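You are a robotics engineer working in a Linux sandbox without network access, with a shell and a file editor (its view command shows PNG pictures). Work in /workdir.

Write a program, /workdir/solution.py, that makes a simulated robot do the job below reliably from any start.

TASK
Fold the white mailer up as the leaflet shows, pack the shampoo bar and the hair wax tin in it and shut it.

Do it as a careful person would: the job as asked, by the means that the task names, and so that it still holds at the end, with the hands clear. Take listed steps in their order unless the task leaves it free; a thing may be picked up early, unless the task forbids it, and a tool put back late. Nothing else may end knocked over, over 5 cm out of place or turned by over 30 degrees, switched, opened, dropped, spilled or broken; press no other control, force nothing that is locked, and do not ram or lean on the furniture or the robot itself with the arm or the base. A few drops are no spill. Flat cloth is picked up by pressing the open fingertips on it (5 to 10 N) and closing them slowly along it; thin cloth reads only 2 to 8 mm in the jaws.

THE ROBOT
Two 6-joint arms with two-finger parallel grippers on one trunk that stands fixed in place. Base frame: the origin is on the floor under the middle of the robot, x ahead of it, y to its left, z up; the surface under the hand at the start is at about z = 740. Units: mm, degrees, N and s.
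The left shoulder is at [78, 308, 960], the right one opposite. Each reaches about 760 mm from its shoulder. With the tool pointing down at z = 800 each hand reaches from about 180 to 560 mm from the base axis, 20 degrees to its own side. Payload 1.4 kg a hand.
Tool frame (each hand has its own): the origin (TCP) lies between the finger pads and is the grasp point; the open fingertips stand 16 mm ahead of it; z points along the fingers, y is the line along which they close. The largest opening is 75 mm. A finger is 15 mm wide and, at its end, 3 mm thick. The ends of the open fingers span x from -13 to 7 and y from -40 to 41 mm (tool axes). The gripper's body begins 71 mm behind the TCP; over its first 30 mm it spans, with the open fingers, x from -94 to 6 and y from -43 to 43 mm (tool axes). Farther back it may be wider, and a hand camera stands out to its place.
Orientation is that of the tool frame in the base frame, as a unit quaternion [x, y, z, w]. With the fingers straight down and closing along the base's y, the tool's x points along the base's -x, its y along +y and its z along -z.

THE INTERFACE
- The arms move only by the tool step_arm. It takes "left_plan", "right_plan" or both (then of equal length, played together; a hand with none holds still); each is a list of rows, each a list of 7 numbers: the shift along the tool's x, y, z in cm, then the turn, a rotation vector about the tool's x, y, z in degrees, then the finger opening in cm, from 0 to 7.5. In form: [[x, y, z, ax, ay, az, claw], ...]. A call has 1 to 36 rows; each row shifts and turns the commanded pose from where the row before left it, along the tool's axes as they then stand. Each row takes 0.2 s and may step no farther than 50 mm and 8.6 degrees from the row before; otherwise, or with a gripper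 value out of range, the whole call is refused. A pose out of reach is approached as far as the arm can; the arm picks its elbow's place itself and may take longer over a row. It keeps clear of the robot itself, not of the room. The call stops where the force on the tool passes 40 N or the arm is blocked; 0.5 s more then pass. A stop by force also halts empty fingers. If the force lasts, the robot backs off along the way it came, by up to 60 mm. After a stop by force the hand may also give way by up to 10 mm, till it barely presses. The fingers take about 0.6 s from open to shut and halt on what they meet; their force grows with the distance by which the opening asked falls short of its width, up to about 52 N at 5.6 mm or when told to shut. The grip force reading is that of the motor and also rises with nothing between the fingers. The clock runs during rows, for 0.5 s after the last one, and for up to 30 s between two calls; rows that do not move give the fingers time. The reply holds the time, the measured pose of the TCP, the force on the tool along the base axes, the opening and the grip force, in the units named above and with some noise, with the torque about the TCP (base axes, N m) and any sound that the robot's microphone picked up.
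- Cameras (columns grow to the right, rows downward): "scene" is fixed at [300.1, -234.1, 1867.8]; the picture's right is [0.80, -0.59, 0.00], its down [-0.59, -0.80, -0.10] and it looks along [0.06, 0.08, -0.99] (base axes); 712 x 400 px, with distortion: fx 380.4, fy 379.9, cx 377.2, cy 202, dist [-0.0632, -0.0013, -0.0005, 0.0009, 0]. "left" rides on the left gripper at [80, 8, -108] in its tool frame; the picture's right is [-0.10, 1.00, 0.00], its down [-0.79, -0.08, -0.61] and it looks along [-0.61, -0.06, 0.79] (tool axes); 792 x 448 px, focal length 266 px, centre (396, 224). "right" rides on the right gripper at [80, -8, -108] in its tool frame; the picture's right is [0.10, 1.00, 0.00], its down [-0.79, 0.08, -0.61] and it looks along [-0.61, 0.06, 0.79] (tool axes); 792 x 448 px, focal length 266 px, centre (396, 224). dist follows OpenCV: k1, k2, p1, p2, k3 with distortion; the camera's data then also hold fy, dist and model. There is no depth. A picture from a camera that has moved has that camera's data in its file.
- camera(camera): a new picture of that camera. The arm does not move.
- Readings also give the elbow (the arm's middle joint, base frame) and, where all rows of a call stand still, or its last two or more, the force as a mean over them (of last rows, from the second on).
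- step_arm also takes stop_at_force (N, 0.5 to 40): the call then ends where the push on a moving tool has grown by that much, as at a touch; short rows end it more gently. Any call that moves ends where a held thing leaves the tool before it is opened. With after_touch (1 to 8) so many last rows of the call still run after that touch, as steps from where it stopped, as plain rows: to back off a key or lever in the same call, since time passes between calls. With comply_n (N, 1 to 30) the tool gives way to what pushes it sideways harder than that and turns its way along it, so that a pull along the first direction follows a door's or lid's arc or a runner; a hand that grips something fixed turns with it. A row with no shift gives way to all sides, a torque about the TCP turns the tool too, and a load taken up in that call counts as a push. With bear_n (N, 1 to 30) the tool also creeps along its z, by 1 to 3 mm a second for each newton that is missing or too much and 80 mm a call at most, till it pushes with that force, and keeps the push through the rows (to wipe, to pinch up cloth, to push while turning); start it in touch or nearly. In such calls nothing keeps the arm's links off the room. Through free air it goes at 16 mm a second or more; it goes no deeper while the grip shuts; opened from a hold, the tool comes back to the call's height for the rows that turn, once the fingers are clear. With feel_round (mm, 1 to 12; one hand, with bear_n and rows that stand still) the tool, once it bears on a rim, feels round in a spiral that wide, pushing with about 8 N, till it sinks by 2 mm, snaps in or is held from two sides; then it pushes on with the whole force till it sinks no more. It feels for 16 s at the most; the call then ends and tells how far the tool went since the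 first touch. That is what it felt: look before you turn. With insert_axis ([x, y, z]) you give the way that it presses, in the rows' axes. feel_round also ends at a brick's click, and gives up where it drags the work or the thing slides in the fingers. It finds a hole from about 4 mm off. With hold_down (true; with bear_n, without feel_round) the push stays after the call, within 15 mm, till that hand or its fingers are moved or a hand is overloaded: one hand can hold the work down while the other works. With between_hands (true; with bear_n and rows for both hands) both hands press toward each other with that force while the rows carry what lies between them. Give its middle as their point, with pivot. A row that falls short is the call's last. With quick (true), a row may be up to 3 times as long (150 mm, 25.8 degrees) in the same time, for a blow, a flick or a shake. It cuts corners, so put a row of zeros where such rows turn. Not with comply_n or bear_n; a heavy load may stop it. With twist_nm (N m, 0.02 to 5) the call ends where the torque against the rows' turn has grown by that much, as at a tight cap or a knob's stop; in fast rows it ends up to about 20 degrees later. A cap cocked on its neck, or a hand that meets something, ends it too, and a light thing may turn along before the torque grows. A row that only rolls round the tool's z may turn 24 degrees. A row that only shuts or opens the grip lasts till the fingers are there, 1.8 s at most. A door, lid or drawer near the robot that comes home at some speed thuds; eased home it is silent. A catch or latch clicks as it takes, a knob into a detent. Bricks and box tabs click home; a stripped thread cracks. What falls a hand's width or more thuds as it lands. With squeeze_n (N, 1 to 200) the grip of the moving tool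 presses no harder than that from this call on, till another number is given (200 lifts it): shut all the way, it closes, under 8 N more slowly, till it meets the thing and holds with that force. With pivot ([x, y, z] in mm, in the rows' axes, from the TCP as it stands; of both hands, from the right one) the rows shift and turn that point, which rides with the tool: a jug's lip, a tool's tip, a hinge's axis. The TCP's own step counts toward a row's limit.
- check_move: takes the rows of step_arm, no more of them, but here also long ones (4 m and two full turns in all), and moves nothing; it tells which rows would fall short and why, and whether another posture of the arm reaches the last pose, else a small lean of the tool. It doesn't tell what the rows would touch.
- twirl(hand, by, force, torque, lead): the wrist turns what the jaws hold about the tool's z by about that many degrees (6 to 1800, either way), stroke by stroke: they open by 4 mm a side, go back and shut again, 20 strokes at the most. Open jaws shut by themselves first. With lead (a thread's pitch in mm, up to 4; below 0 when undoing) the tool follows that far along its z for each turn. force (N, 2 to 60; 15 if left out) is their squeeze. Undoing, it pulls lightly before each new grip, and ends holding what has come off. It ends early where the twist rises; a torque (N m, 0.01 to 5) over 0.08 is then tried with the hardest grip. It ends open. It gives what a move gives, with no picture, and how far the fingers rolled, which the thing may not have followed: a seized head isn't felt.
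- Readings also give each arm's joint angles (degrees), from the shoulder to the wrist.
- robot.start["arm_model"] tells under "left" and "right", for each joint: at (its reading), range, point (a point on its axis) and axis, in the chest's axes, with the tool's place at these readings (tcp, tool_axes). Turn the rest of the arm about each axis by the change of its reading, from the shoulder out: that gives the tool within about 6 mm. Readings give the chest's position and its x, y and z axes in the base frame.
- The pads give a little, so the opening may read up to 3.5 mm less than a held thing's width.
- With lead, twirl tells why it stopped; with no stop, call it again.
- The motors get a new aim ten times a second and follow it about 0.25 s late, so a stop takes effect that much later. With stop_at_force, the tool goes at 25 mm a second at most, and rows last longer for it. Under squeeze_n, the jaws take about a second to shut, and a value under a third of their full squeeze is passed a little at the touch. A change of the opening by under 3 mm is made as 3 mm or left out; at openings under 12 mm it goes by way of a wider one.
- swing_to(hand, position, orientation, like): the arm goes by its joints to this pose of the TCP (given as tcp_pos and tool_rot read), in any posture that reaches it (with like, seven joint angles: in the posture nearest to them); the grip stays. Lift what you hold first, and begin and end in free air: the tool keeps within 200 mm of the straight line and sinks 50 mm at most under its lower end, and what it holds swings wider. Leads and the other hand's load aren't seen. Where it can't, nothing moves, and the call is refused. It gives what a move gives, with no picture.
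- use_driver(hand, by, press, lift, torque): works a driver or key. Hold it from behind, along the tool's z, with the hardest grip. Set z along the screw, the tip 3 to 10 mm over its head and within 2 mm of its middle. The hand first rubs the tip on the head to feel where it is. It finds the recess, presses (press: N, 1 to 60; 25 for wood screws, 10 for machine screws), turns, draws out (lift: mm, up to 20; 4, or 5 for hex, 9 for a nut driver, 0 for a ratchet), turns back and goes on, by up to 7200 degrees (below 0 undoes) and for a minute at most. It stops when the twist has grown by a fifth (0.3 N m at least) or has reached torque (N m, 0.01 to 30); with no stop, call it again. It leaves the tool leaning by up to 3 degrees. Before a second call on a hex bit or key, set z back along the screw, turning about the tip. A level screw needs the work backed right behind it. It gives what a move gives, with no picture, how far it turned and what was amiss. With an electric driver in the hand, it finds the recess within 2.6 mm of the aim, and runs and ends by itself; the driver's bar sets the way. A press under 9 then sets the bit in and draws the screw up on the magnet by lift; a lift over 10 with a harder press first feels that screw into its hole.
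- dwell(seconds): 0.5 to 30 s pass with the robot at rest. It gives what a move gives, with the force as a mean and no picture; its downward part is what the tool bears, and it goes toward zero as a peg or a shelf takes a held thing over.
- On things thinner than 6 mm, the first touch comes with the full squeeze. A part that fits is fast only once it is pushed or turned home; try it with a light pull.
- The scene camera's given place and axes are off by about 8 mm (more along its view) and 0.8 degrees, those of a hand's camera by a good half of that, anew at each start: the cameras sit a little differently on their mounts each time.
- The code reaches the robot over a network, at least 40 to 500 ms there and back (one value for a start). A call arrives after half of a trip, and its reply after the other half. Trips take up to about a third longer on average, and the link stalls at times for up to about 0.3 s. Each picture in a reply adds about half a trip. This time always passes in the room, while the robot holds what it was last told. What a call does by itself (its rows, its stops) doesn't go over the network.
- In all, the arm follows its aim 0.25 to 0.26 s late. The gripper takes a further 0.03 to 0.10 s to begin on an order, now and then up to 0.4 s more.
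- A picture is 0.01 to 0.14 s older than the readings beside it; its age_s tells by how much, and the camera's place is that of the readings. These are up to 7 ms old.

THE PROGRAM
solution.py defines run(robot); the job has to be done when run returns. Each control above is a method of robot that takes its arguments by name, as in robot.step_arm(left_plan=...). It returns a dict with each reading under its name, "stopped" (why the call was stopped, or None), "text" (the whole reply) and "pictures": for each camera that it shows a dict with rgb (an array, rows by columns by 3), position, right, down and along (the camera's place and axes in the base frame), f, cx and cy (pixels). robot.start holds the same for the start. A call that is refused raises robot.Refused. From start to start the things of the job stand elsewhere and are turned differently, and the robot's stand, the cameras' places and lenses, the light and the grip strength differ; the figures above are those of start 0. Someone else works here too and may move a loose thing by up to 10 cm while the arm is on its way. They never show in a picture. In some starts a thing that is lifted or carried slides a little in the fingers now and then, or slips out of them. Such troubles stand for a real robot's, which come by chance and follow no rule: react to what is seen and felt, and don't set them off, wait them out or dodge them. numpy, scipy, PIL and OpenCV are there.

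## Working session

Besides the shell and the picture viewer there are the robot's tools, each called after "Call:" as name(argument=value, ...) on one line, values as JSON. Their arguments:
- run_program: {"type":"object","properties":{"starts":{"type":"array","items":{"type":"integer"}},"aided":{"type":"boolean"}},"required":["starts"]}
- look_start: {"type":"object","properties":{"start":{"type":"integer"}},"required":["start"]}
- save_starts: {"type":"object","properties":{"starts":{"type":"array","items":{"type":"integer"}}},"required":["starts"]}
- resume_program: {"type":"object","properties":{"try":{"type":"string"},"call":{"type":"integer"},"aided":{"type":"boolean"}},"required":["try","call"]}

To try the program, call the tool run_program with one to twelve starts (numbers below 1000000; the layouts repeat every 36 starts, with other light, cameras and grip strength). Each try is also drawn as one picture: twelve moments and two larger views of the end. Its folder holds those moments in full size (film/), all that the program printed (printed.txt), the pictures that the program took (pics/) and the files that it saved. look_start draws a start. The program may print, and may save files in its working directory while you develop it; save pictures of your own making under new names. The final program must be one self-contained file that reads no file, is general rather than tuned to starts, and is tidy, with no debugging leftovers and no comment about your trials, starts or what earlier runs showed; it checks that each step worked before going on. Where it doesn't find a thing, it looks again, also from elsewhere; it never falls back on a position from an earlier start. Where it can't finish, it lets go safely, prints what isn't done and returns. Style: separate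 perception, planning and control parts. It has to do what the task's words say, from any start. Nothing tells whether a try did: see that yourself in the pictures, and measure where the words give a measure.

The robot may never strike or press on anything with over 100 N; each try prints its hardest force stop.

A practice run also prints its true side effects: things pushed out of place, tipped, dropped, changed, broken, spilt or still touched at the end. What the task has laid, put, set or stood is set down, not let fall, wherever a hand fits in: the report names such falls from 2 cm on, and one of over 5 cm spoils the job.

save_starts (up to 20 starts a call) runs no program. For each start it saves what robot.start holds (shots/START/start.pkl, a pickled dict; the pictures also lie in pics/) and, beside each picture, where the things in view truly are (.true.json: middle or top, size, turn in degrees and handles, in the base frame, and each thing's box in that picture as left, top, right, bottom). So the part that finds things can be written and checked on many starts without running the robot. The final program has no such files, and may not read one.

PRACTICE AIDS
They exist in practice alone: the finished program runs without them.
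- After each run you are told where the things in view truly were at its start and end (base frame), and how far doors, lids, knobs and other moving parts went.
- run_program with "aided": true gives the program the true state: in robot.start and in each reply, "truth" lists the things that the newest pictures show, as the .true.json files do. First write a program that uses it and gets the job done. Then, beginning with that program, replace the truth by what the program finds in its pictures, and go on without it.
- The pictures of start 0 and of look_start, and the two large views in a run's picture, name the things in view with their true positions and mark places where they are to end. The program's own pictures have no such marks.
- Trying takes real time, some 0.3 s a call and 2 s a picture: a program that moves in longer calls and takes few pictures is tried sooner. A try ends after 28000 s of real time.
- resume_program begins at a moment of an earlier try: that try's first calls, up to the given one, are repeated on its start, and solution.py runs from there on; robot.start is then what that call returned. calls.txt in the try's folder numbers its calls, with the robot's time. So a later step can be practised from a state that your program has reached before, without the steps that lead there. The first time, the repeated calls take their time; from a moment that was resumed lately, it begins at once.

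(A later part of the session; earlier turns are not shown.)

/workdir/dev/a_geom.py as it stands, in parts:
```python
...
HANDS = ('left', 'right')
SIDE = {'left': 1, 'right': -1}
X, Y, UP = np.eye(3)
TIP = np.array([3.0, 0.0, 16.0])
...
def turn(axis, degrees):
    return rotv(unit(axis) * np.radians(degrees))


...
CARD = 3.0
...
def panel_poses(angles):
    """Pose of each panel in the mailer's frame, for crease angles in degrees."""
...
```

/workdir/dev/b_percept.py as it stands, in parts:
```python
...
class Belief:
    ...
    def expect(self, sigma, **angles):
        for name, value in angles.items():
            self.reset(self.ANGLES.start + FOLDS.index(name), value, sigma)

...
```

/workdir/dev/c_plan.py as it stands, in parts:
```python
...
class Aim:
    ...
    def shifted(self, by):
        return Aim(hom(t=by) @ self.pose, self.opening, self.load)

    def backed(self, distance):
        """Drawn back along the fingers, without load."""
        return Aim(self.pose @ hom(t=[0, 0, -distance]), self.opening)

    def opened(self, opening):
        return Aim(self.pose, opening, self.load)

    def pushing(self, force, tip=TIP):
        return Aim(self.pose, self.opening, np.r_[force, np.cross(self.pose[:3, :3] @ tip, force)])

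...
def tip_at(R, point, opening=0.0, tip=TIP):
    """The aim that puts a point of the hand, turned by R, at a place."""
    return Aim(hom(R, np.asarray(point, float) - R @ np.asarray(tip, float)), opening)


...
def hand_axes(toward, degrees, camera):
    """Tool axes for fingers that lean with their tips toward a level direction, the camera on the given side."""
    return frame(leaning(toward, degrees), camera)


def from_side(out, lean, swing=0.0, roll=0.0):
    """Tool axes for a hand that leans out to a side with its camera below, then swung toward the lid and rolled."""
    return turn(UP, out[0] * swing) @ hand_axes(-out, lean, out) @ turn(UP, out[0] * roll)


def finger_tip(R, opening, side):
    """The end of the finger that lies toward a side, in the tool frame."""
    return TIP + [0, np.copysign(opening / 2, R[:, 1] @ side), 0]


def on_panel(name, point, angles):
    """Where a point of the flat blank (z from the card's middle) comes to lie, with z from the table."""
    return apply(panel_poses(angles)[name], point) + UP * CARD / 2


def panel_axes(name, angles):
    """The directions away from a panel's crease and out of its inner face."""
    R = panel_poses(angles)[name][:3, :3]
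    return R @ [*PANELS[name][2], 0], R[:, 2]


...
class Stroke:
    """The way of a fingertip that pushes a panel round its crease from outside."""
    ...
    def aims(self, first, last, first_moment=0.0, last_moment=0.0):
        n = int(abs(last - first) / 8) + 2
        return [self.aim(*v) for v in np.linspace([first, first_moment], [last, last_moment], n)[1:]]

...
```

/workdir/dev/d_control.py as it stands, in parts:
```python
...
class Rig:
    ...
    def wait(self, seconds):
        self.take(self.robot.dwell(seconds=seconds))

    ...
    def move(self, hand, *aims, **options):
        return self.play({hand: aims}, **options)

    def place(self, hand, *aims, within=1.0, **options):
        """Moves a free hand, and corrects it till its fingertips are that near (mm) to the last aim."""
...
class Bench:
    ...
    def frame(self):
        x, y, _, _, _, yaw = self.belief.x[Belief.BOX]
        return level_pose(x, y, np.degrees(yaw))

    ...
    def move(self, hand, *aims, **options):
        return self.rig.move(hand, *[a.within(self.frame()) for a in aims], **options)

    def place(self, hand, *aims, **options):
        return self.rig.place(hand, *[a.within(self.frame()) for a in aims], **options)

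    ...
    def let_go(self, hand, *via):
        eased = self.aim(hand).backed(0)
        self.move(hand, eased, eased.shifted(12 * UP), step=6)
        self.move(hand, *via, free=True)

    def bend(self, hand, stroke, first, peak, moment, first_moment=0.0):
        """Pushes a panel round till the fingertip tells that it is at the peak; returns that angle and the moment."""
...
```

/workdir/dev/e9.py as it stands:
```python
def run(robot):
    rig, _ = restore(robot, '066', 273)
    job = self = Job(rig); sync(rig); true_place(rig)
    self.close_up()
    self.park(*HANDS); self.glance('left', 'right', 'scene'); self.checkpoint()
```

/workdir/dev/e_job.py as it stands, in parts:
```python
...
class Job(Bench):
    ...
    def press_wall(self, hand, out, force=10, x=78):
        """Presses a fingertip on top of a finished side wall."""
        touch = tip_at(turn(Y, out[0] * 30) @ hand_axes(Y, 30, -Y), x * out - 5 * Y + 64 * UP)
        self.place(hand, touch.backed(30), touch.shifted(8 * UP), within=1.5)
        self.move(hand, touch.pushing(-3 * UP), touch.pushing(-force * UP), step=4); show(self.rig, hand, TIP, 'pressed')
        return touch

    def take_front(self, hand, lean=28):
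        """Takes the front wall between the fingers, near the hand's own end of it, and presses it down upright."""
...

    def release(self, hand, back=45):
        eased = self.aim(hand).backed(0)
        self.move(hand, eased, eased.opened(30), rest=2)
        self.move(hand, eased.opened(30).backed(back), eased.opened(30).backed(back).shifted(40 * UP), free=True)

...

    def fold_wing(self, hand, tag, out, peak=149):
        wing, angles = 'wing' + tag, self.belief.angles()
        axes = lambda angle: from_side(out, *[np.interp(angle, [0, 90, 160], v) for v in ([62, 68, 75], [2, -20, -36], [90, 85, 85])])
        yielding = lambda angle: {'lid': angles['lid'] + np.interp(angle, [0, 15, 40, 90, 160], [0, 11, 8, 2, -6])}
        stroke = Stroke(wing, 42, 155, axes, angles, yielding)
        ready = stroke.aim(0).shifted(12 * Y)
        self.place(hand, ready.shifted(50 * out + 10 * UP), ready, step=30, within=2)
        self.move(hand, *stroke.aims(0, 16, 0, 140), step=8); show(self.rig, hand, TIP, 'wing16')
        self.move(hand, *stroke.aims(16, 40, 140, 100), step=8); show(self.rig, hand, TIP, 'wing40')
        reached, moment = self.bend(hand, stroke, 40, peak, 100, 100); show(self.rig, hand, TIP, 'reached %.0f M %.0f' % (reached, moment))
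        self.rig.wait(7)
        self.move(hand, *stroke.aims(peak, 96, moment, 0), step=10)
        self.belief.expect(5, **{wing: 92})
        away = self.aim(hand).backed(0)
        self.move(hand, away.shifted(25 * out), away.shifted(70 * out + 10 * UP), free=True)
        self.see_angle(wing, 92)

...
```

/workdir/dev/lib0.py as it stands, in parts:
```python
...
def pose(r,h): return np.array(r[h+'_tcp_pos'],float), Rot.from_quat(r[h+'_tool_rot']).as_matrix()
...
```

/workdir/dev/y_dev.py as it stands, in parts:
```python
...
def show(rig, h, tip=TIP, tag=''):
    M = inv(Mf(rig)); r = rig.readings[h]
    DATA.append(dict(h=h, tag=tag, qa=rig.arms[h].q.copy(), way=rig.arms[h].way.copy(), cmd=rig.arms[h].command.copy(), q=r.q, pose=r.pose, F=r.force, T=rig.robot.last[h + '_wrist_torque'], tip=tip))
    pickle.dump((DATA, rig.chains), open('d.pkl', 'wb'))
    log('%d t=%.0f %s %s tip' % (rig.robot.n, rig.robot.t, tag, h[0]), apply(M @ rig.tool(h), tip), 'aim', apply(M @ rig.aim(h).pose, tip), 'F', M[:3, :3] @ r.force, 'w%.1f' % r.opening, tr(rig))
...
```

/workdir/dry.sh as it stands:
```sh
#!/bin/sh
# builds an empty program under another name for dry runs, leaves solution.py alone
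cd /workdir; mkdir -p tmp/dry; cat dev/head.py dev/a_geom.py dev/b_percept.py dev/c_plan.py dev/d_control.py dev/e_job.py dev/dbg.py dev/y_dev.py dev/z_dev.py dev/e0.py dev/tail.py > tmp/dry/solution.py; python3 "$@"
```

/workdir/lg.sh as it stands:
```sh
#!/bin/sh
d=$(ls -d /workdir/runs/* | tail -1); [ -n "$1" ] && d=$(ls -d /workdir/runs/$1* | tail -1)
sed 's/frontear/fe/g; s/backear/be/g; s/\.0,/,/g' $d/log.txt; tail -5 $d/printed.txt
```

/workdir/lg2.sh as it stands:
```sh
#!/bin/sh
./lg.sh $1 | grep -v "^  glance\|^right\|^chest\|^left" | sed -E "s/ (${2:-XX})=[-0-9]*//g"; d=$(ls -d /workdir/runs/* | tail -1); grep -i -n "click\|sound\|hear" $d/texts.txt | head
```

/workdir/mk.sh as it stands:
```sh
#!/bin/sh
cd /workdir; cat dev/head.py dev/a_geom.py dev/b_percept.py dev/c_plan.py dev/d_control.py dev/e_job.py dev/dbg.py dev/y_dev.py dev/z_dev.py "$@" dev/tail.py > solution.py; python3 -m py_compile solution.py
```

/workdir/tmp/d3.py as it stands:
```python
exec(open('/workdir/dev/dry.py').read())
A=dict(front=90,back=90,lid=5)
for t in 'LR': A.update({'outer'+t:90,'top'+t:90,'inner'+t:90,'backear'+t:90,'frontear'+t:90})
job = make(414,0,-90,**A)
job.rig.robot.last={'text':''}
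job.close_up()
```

```bash
cd /workdir; python3 - <<'E'
p='dev/e_job.py'; s=open(p).read()
a=s.index("    def fold_wing")
s=s[:a]+'''    def crease(self, hand, out, panel, point, lid, peak, seconds):
        """Takes a flap of the lid between the fingers and turns it to a peak, and the lid to an angle."""
        angles = self.belief.angles()

        def pinch(lid, angle, opening=0):
            state = {**angles, 'lid': lid, panel: angle}
            R = panel_poses(state)[panel][:3, :3] @ frame(-0.84 * out - 0.54 * Y, out)
            aim = tip_at(R, on_panel(panel, point, state), opening)
            aim.state = state
            return aim

        grip = pinch(angles['lid'], angles[panel], 30)
        self.place(hand, grip.backed(60), grip, step=30, within=2)
        self.move(hand, grip.opened(0), squeeze_n=30, rest=4); show(self.rig, hand, TIP, 'pinched')
        turned = lambda u: pinch(angles['lid'] + (lid - angles['lid']) * u ** 1.5, u * peak)
        self.move(hand, *[turned(u) for u in np.linspace(0, 1, 10)[1:]]); show(self.rig, hand, TIP, 'creased')
        self.rig.wait(seconds)
        self.move(hand, turned(0.78), turned(0.55))
        self.belief.expect(5, **{name: turned(0.55).state[name] for name in ('lid', panel)})
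        self.release(hand, 50, 0)
        self.see_angle(panel, 0.55 * peak)

    def fold_wing(self, hand, tag, out, peak=149):
        wing = 'wing' + tag
        self.crease(hand, out, wing, 94 * out + 165 * Y, self.belief.angles()['lid'], 55, 0.5)
        angles = self.belief.angles()
        axes = lambda angle: from_side(out, *[np.interp(angle, [20, 90, 160], v) for v in ([62, 68, 75], [-5, -20, -36], [90, 85, 85])])
        yielding = lambda angle: {'lid': angles['lid'] + np.interp(angle, [25, 55, 90, 160], [0, 6, 2, -5])}
        stroke = Stroke(wing, 40, 158, axes, angles, yielding)
        ready = stroke.aim(angles[wing] - 16)
        self.place(hand, ready.shifted(50 * out + 10 * UP), ready, step=30, within=2)
        self.move(hand, *stroke.aims(angles[wing], 55, 0, 100), step=8); show(self.rig, hand, TIP, 'wing55')
        reached, moment = self.bend(hand, stroke, 55, peak, 100, 100); show(self.rig, hand, TIP, 'reached %.0f M %.0f' % (reached, moment))
        self.rig.wait(7)
        self.move(hand, *stroke.aims(peak, 92, moment, 0), step=10)
        self.belief.expect(5, **{wing: 92})
        away = self.aim(hand).backed(0)
        self.move(hand, away.shifted(25 * out), away.shifted(70 * out + 10 * UP), free=True)
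        self.see_angle(wing, 92)

    def shut_lid(self, hand, out):
        angles = self.belief.angles()
        axes = lambda lean: turn(X, lean) @ hand_axes(-out, 45, out)

        def folding(lid, tuck, lid_moment=None):
            state = {**angles, 'lid': lid, 'tuck': tuck}
            point = on_panel('tuck', 8 * out + 248 * Y - CARD / 2 * UP, state)
            R = axes(max(lid + tuck / 2 - 90, 0))
            force = panel_axes('tuck', state)[1] * min(3 * (tuck - angles['tuck']), 130) / 36
            opening = 75
            if lid_moment is not None:
                normal, hinge = panel_axes('lid', state)[1], on_panel('lid', 112.5 * Y - CARD / 2 * UP, state)
                opening = (point - hinge) @ normal / abs(R[:, 1] @ normal)
                force = force + normal * (lid_moment - np.cross(point - hinge, force)[0]) / 68
            tip = finger_tip(R, opening, -Y)
            aim = tip_at(R, point, opening, tip).pushing(force, tip if lid_moment is None else TIP)
            aim.state = state
            return aim

        def pressing(lid, lean, opening, force):
            state = {**angles, 'lid': lid, 'tuck': 90}
            tip = finger_tip(axes(lean), opening, Y)
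            aim = tip_at(axes(lean), on_panel('lid', 8 * out + 176 * Y - CARD / 2 * UP, state), opening, tip)
            aim = aim.pushing(force * panel_axes('lid', state)[1], tip)
            aim.state = state
            return aim

        lid, tuck = angles['lid'], angles['tuck']
        touch = folding(lid, tuck)
        off = -panel_axes('tuck', angles)[1]
        self.place(hand, touch.shifted(15 * off + 80 * out), touch.shifted(10 * off), step=30, within=2)
        for a in (touch, folding(lid + 5, tuck + 10), folding(lid + 9, 85), folding(lid + 9, 100), folding(lid + 9, 116, 80)):
            self.move(hand, a, step=6); show(self.rig, hand, finger_tip(self.aim(hand).pose[:3, :3], a.opening, -Y), 'folding')
        for a in [folding(angle, 116, 130) for angle in (18, 32, 44, 56, 67)]:
            self.move(hand, a, step=6); show(self.rig, hand, finger_tip(self.aim(hand).pose[:3, :3], a.opening, -Y), 'lowering')
        self.checkpoint()
        for a in (pressing(69, 18, 46, 2), pressing(72, 4, 62, 2.5), pressing(82, 0, 72, 3), pressing(91, 0, 72, 4), pressing(91, 0, 72, 9)):
            self.move(hand, a, step=6); show(self.rig, hand, finger_tip(self.aim(hand).pose[:3, :3], a.opening, Y), 'pressing')
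        self.rig.wait(8)
        self.belief.expect(3, lid=90, tuck=90)
        self.let_go(hand, self.aim(hand).backed(70))

    def close_up(self):
        for hand in HANDS[::-1]:
            holder, tag, out = HANDS[hand == 'left'], hand[0].upper(), -SIDE[hand] * X
            self.take_front(holder, 38)
            self.glance(hand)
            if hand == 'right':
                self.crease(hand, out, 'tuck', 36 * out + 226 * Y, -32, 108, 7)
                self.checkpoint()
            self.fold_wing(hand, tag, out)
            self.release(holder)
            self.checkpoint()
        touch = self.press_wall(holder, -out, 18, 80.5)
        self.shut_lid(hand, out)
        self.let_go(holder, touch.backed(70))
'''
s=s.replace("def release(self, hand, back=45):","def release(self, hand, back=45, up=40):").replace("eased.opened(30).backed(back).shifted(40 * UP)","eased.opened(30).backed(back).shifted(up * UP)")
open(p,'w').write(s)
E
./dry.sh tmp/d3.py | sed -E 's/ [lr]:f1-front -2@[0-9]//g' | uniq; ./mk.sh dev/e9.py
```

```text
close_up/take_front:1183 margin 56 l j3@0 |
close_up/take_front:1184 margin 52 l j3@1 |
close_up/crease:1227   margin 28 r j4@0 |
close_up/crease:1230   margin 14 r j4@8 | l:rod-tuck 4@1
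close_up/crease:1232   margin 33 r j4@0 |
fold_wing/crease:1227  margin 19 r j4@0 |
fold_wing/crease:1230  margin 33 r j5@0 |
fold_wing/crease:1232  margin 50 r j5@1 |
close_up/fold_wing:1245 margin 26 r j5@0 |
close_up/fold_wing:1246 margin 26 r j5@2 |
fold_wing/bend:938     margin 27 r j4@11 |
close_up/fold_wing:1249 margin 30 r j4@0 |
close_up/release:1189  margin 56 l j3@0 |
fold_wing/crease:1228  margin 30 l j5@0 | l:f1-wingL -2@0
fold_wing/crease:1230  margin 33 l j5@0 | l:f1-wingL -2@1
fold_wing/crease:1232  margin 50 l j5@1 | l:f1-wingL -2@0
crease/release:1189    margin 50 l j5@0 | l:f1-wingL -2@0
```

Call:
resume_program(try="066_start26", call=273, aided=true)

```text
start 26: the program ran to its end; ended at 748 s after 95 calls; force stops 0; side effects: none; picture: runs/070_start26/film.png
truly, at the start (base frame, mm): white mailer middle [343.0, -45.0, 741.0], turned -167.0 degrees; shampoo bar middle [443.0, 338.0, 750.0], turned 104.0 degrees; white mailer inside top [344.0, -49.0, 743.0], turned -167.0 degrees; hair wax tin middle [366.0, -389.0, 749.0], turned 51.0 degrees; white mailer front wall middle [325.0, 35.0, 741.0], turned to 0.0 degrees (shut 90.0, open 0.0); white mailer left front ear middle [425.0, 56.0, 741.0], turned to -0.0 degrees (shut 90.0, open 0.0); white mailer right front ear middle [225.0, 12.0, 741.0], turned to -0.0 degrees (shut 90.0, open 0.0); white mailer lid middle [378.0, -203.0, 741.0], turned to -0.0 degrees (shut 90.0, open 0.0); white mailer right lid wing middle [286.0, -224.0, 741.0], turned to 0.0 degrees (shut 90.0, open 0.0); white mailer tuck flap middle [395.0, -278.0, 741.0], turned to -0.0 degrees (shut 90.0, open 0.0); white mailer back wall middle [361.0, -125.0, 741.0], turned to -0.0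 degrees (shut 90.0, open 0.0); white mailer right back ear middle [260.0, -146.0, 741.0], turned to 0.0 degrees (shut 90.0, open 0.0); white mailer left outer wall middle [454.0, -20.0, 741.0], turned to -0.0 degrees (shut 90.0, open 0.0); white mailer right outer wall middle [232.0, -69.0, 741.0], turned to -0.0 degrees (shut 90.0, open 0.0); white mailer left lid wing middle [470.0, -183.0, 741.0], turned to 0.0 degrees (shut 90.0, open 0.0); white mailer left wall top middle [487.0, -13.0, 741.0], turned to -0.0 degrees (shut 90.0, open 0.0)
truly, at the end (base frame, mm): white mailer middle [418.0, -1.0, 741.0], turned -90.0 degrees; shampoo bar middle [443.0, 338.0, 750.0], turned 104.0 degrees; hair wax tin middle [366.0, -389.0, 749.0], turned 51.0 degrees; white mailer right wall top middle [418.0, -81.0, 803.0], turned to 80.4 degrees (shut 90.0, open 0.0); white mailer left wall top middle [418.0, 79.0, 803.0], turned to 81.3 degrees (shut 90.0, open 0.0); white mailer right lid wing middle [415.0, -74.0, 814.0], turned to 88.5 degrees (shut 90.0, open 0.0); white mailer left lid wing middle [415.0, 71.0, 814.0], turned to 89.8 degrees (shut 90.0, open 0.0); white mailer right outer wall middle [418.0, -85.0, 772.0], turned to 89.6 degrees (shut 90.0, open 0.0); white mailer left outer wall middle [418.0, 82.0, 772.0], turned to 89.6 degrees (shut 90.0, open 0.0); white mailer right inner wall middle [418.0, -78.0, 774.0], turned to 98.8 degrees (shut 90.0, open 0.0); white mailer left inner wall middle [418.0, 75.0, 774.0], turned to 97.9 degrees (shut 90.0, open 0.0); white mailer tuck flap middle [362.0, -1.0, 854.0], turned to 51.3 degrees (shut 90.0, open 0.0); white mailer lid middle [428.0, -1.0, 832.0], turned to 52.9 degrees (shut 90.0, open 0.0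); white mailer front wall middle [367.0, -1.0, 772.0], turned to 90.7 degrees (shut 90.0, open 0.0)
truly, parts that move: white mailer front wall turns from 90 (shut) to 0 (open) degrees: 0 at the start, 0 to 91 on the way, 90.7 at the end; white mailer left front ear turns from 90 (shut) to 0 (open) degrees: -0 at the start, -0 to 89.5 on the way, 89.5 at the end; white mailer right front ear turns from 90 (shut) to 0 (open) degrees: -0 at the start, -0 to 89.5 on the way, 89.5 at the end; white mailer lid turns from 90 (shut) to 0 (open) degrees: -0 at the start, -22.6 to 85.9 on the way, 52.9 at the end; white mailer right lid wing turns from 90 (shut) to 0 (open) degrees: 0 at the start, -1.3 to 149.6 on the way, 88.5 at the end; white mailer tuck flap turns from 90 (shut) to 0 (open) degrees: -0 at the start, -1.2 to 103.2 on the way, 51.3 at the end; white mailer back wall turns from 90 (shut) to 0 (open) degrees: -0 at the start, -0 to 91.3 on the way, 90.9 at the end; white mailer right back ear turns from 90 (shut) to 0 (open) degrees: 0 at the start, 0 to 90 on the way, 90 at the end
```

```bash
cd /workdir; ./lg2.sh "" "feL|feR|beL|beR|outerL|outerR|innerL|innerR|topL|topR"
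```

```text
276 t=557 front l tip [-40.7 -53.   28.6] aim [-36.5 -51.5  33. ] F [ 0.4 -0.3 20.8] w2.7 T[417, -2, 742, -91, 0] front=90 back=90 lid=5 wingL=1
280 t=565 pinched r tip [ 35.9  42.2 173.8] aim [ 36.   43.  175.6] F [-0.1 -3.  -0.3] w2.3 T[417, -2, 742, -91, 0] front=90 tuck=-1 wingR=-1 lid=6 back=90 wingL=1
281 t=569 creased r tip [ 37.5  92.  155.2] aim [ 36.   91.9 149.9] F [ 2.3 -6.1  0.7] w2.3 T[417, -2, 741, -91, 0] front=90 tuck=103 wingR=-1 lid=-23 back=85
  see 288 tuck 58.7 T[417, -2, 742, -91, 0] front=90 wingR=-1 tuck=59 back=89 lid=-8
checkpoint 288
291 t=590 pinched r tip [ 93.7  62.1 113.5] aim [ 94.   60.8 114.3] F [0.8 6.6 0.7] w2.3 T[417, -2, 741, -91, 0] front=90 lid=-8 back=90
292 t=594 creased r tip [ 85.3  41.7 116.6] aim [ 84.7  42.6 117.1] F [-0.1  3.9  0.3] w2.3 T[417, -2, 742, -91, 0] wingR=55 front=90 lid=-8
  see 299 wingR 26.8 T[418, -2, 742, -91, 0] front=90 wingR=27 back=90 lid=-8 wingL=1
303 t=610 wing55 r tip [ 95.6  21.1 111.4] aim [ 97.5  22.9 109.3] F [ 2.7  6.8 -3.6] w0.0 T[418, -2, 742, -91, 1] wingR=55 front=90 back=91 lid=-2
304 t=613 reached 149 M 100 r tip [ 41.4  40.6 110.3] aim [ 39.4  39.1 111.9] F [ 3.5 -4.4  3.7] w0.0 T[418, -2, 741, -91, 0] wingR=149 front=90 lid=-13 tuck=59
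  see 310 wingR 88.5 T[418, -2, 742, -90, 0] front=90 wingR=88 back=89 lid=-8
checkpoint 312
316 t=644 front r tip [ 40.1 -59.5  27.5] aim [ 36.5 -51.5  33. ] F [-2.5  3.2 19. ] w2.7 T[418, -3, 742, -91, 0] front=90 back=89 wingR=88 wingL=1
321 t=651 pinched l tip [-93.6  58.6 113.8] aim [-94.   59.5 114.5] F [ 0.3 -1.   0.6] w2.3 T[418, -3, 742, -91, 0] wingL=1 front=90 lid=-8 back=89
322 t=656 creased l tip [-85.4  41.7 116.5] aim [-84.7  42.3 117.1] F [-0.9  2.6 -0.6] w2.3 T[418, -3, 741, -91, 0] wingL=53 front=90 lid=-8 tuck=59
  see 329 wingL 25.9 T[418, -3, 742, -91, 0] front=90 wingL=26 back=89 wingR=88 lid=-8 tuck=59
332 t=670 wing55 l tip [-97.5  21.2 109.9] aim [-97.5  23.  109.3] F [-1.9  4.2  1.8] w0.0 T[418, -3, 742, -91, 0] wingL=52 front=90 wingR=88 back=91
333 t=673 reached 151 M 100 l tip [-41.8  42.  109.6] aim [-39.4  39.2 111.9] F [-2.5 -4.9  5.5] w0.0 T[418, -3, 741, -91, 0] wingL=152 front=90 lid=-13 tuck=59
  see 339 wingL 89.9 T[418, -3, 742, -91, 0] front=90 wingL=90 back=89 wingR=88
checkpoint 341
343 t=700 pressed r tip [ 81.6 -14.3  59.6] aim [80.5 -5.  64. ] F [-0.2 -1.5 19.5] w0.0 T[418, -3, 741, -91, 0] wingR=88 wingL=90 front=90 back=89 lid=-8
345 t=706 folding l tip [ -7.6  42.6 184.9] aim [ -8.   40.6 185.1] F [0.7 8.4 2.4] w74.9 T[418, -3, 742, -91, 0] tuck=59 wingR=88 lid=-7 front=90 wingL=90 back=89
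346 t=708 folding l tip [ -7.2  27.3 177.9] aim [ -8.   26.6 178.3] F [0.9 4.9 1.6] w74.9 T[418, -3, 741, -91, 0] tuck=63 wingR=88 wingL=90 front=90 back=90
347 t=709 folding l tip [ -8.8  18.6 165.4] aim [ -8.   15.9 166.4] F [-1.1 -5.4  1.5] w74.9 T[418, -3, 741, -91, 0] wingR=88 tuck=68 lid=9 wingL=90 front=90 back=91
348 t=710 folding l tip [ -7.7  24.6 156.5] aim [ -8.  16. 157.] F [-1.1 -3.   5.6] w74.9 T[418, -3, 741, -91, 0] wingR=88 tuck=61 lid=16 wingL=90 front=90 back=91
349 t=712 folding l tip [ -6.7  24.  156.4] aim [ -8.   18.7 147.3] F [1.5 5.1 5.8] w39.9 T[418, -3, 741, -91, 0] wingR=88 tuck=60 lid=17 wingL=90 front=90 back=91
350 t=714 lowering l tip [-10.2   7.2 132.4] aim [ -8.   -4.3 134. ] F [2.  9.6 2.7] w34.6 T[418, -3, 741, -91, 0] wingR=88 lid=32 tuck=60 wingL=90 front=90 back=91
351 t=715 lowering l tip [-10.7  -7.7 117.8] aim [ -8.  -20.  118.2] F [1.1 4.8 4. ] w40.7 T[417, -3, 741, -90, 0] wingR=89 lid=46 tuck=60 wingL=90 front=90 back=91
352 t=716 lowering l tip [-10.5 -19.  103.1] aim [ -8.  -29.9 101.9] F [0.8 4.4 2.1] w40.7 T[417, -3, 741, -90, 0] wingR=89 lid=60 tuck=60 wingL=90 back=91 front=90
353 t=718 lowering l tip [-10.5 -24.7  87.8] aim [ -8.  -36.3  83.9] F [1.2 3.6 0.3] w40.7 T[417, -3, 741, -90, 0] wingR=89 lid=72 tuck=60 wingL=90 front=90
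354 t=719 lowering l tip [-10.7 -28.1  72.1] aim [ -8.  -38.8  66.6] F [-0.6  2.4  2.8] w40.7 T[417, -3, 741, -90, 0] wingR=89 lid=84 tuck=59 front=90 wingL=90
checkpoint 354
355 t=721 pressing l tip [ -8.9 -12.5  80.3] aim [-8.  -6.1 87.5] F [-0.7 -2.3  2.1] w46.0 T[417, -3, 741, -90, 0] wingR=89 lid=84 tuck=56 front=90 wingL=90
356 t=722 pressing l tip [-10.4 -11.1  77.9] aim [-8.  -7.3 84.4] F [-1.1 -3.8  1.2] w61.9 T[417, -3, 741, -90, 0] wingR=89 tuck=58 lid=76 front=90 wingL=90
357 t=723 pressing l tip [-9.8 -9.2 69.2] aim [ -8.  -10.2  73.7] F [-0.5 -1.1  1.6] w71.8 T[417, -3, 741, -90, 0] wingR=89 tuck=58 lid=84 front=90 wingL=90
358 t=724 pressing l tip [-9.1 -9.8 66.9] aim [ -8.  -11.2  63.8] F [-1.2  1.6  8.5] w71.8 T[417, -3, 741, -90, 0] wingR=89 tuck=50 lid=86 front=90 wingL=90
359 t=726 pressing l tip [-6.9 -4.5 64.5] aim [ -8.  -11.2  63.8] F [-1.4 -1.5  8. ] w71.8 T[417, -3, 741, -90, 0] wingR=89 lid=86 tuck=50 front=90 wingL=90
checkpoint 368
```

```bash
cd /workdir && ls && wc -l dev/*.py && cat mk.sh dry.sh lg.sh lg2.sh
```

```text
__pycache__
dev
dry.sh
lg.sh
lg2.sh
mk.sh
pics
runs
shots
solution.py
start0
tmp
   249 dev/a_geom.py
   334 dev/b_percept.py
   151 dev/c_plan.py
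   230 dev/d_control.py
    32 dev/dbg.py
    88 dev/dry.py
     1 dev/e0.py
    22 dev/e1.py
    28 dev/e2.py
    27 dev/e3.py
    15 dev/e4.py
     7 dev/e5.py
    16 dev/e6.py
     5 dev/e7.py
    16 dev/e8.py
     5 dev/e9.py
   345 dev/e_job.py
    56 dev/fit0.py
     1 dev/head.py
    47 dev/kin.py
    43 dev/lib0.py
    22 dev/mo.py
   123 dev/model.py
    18 dev/mont.py
    63 dev/srch.py
     2 dev/tail.py
    18 dev/viz.py
   156 dev/y_dev.py
    22 dev/z_dev.py
  2142 total
#!/bin/sh
cd /workdir; cat dev/head.py dev/a_geom.py dev/b_percept.py dev/c_plan.py dev/d_control.py dev/e_job.py dev/dbg.py dev/y_dev.py dev/z_dev.py "$@" dev/tail.py > solution.py; python3 -m py_compile solution.py
#!/bin/sh
# builds an empty program under another name for dry runs, leaves solution.py alone
cd /workdir; mkdir -p tmp/dry; cat dev/head.py dev/a_geom.py dev/b_percept.py dev/c_plan.py dev/d_control.py dev/e_job.py dev/dbg.py dev/y_dev.py dev/z_dev.py dev/e0.py dev/tail.py > tmp/dry/solution.py; python3 "$@"
#!/bin/sh
d=$(ls -d /workdir/runs/* | tail -1); [ -n "$1" ] && d=$(ls -d /workdir/runs/$1* | tail -1)
sed 's/frontear/fe/g; s/backear/be/g; s/\.0,/,/g' $d/log.txt; tail -5 $d/printed.txt
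#!/bin/sh
./lg.sh $1 | grep -v "^  glance\|^right\|^chest\|^left" | sed -E "s/ (${2:-XX})=[-0-9]*//g"; d=$(ls -d /workdir/runs/* | tail -1); grep -i -n "click\|sound\|hear" $d/texts.txt | head
```

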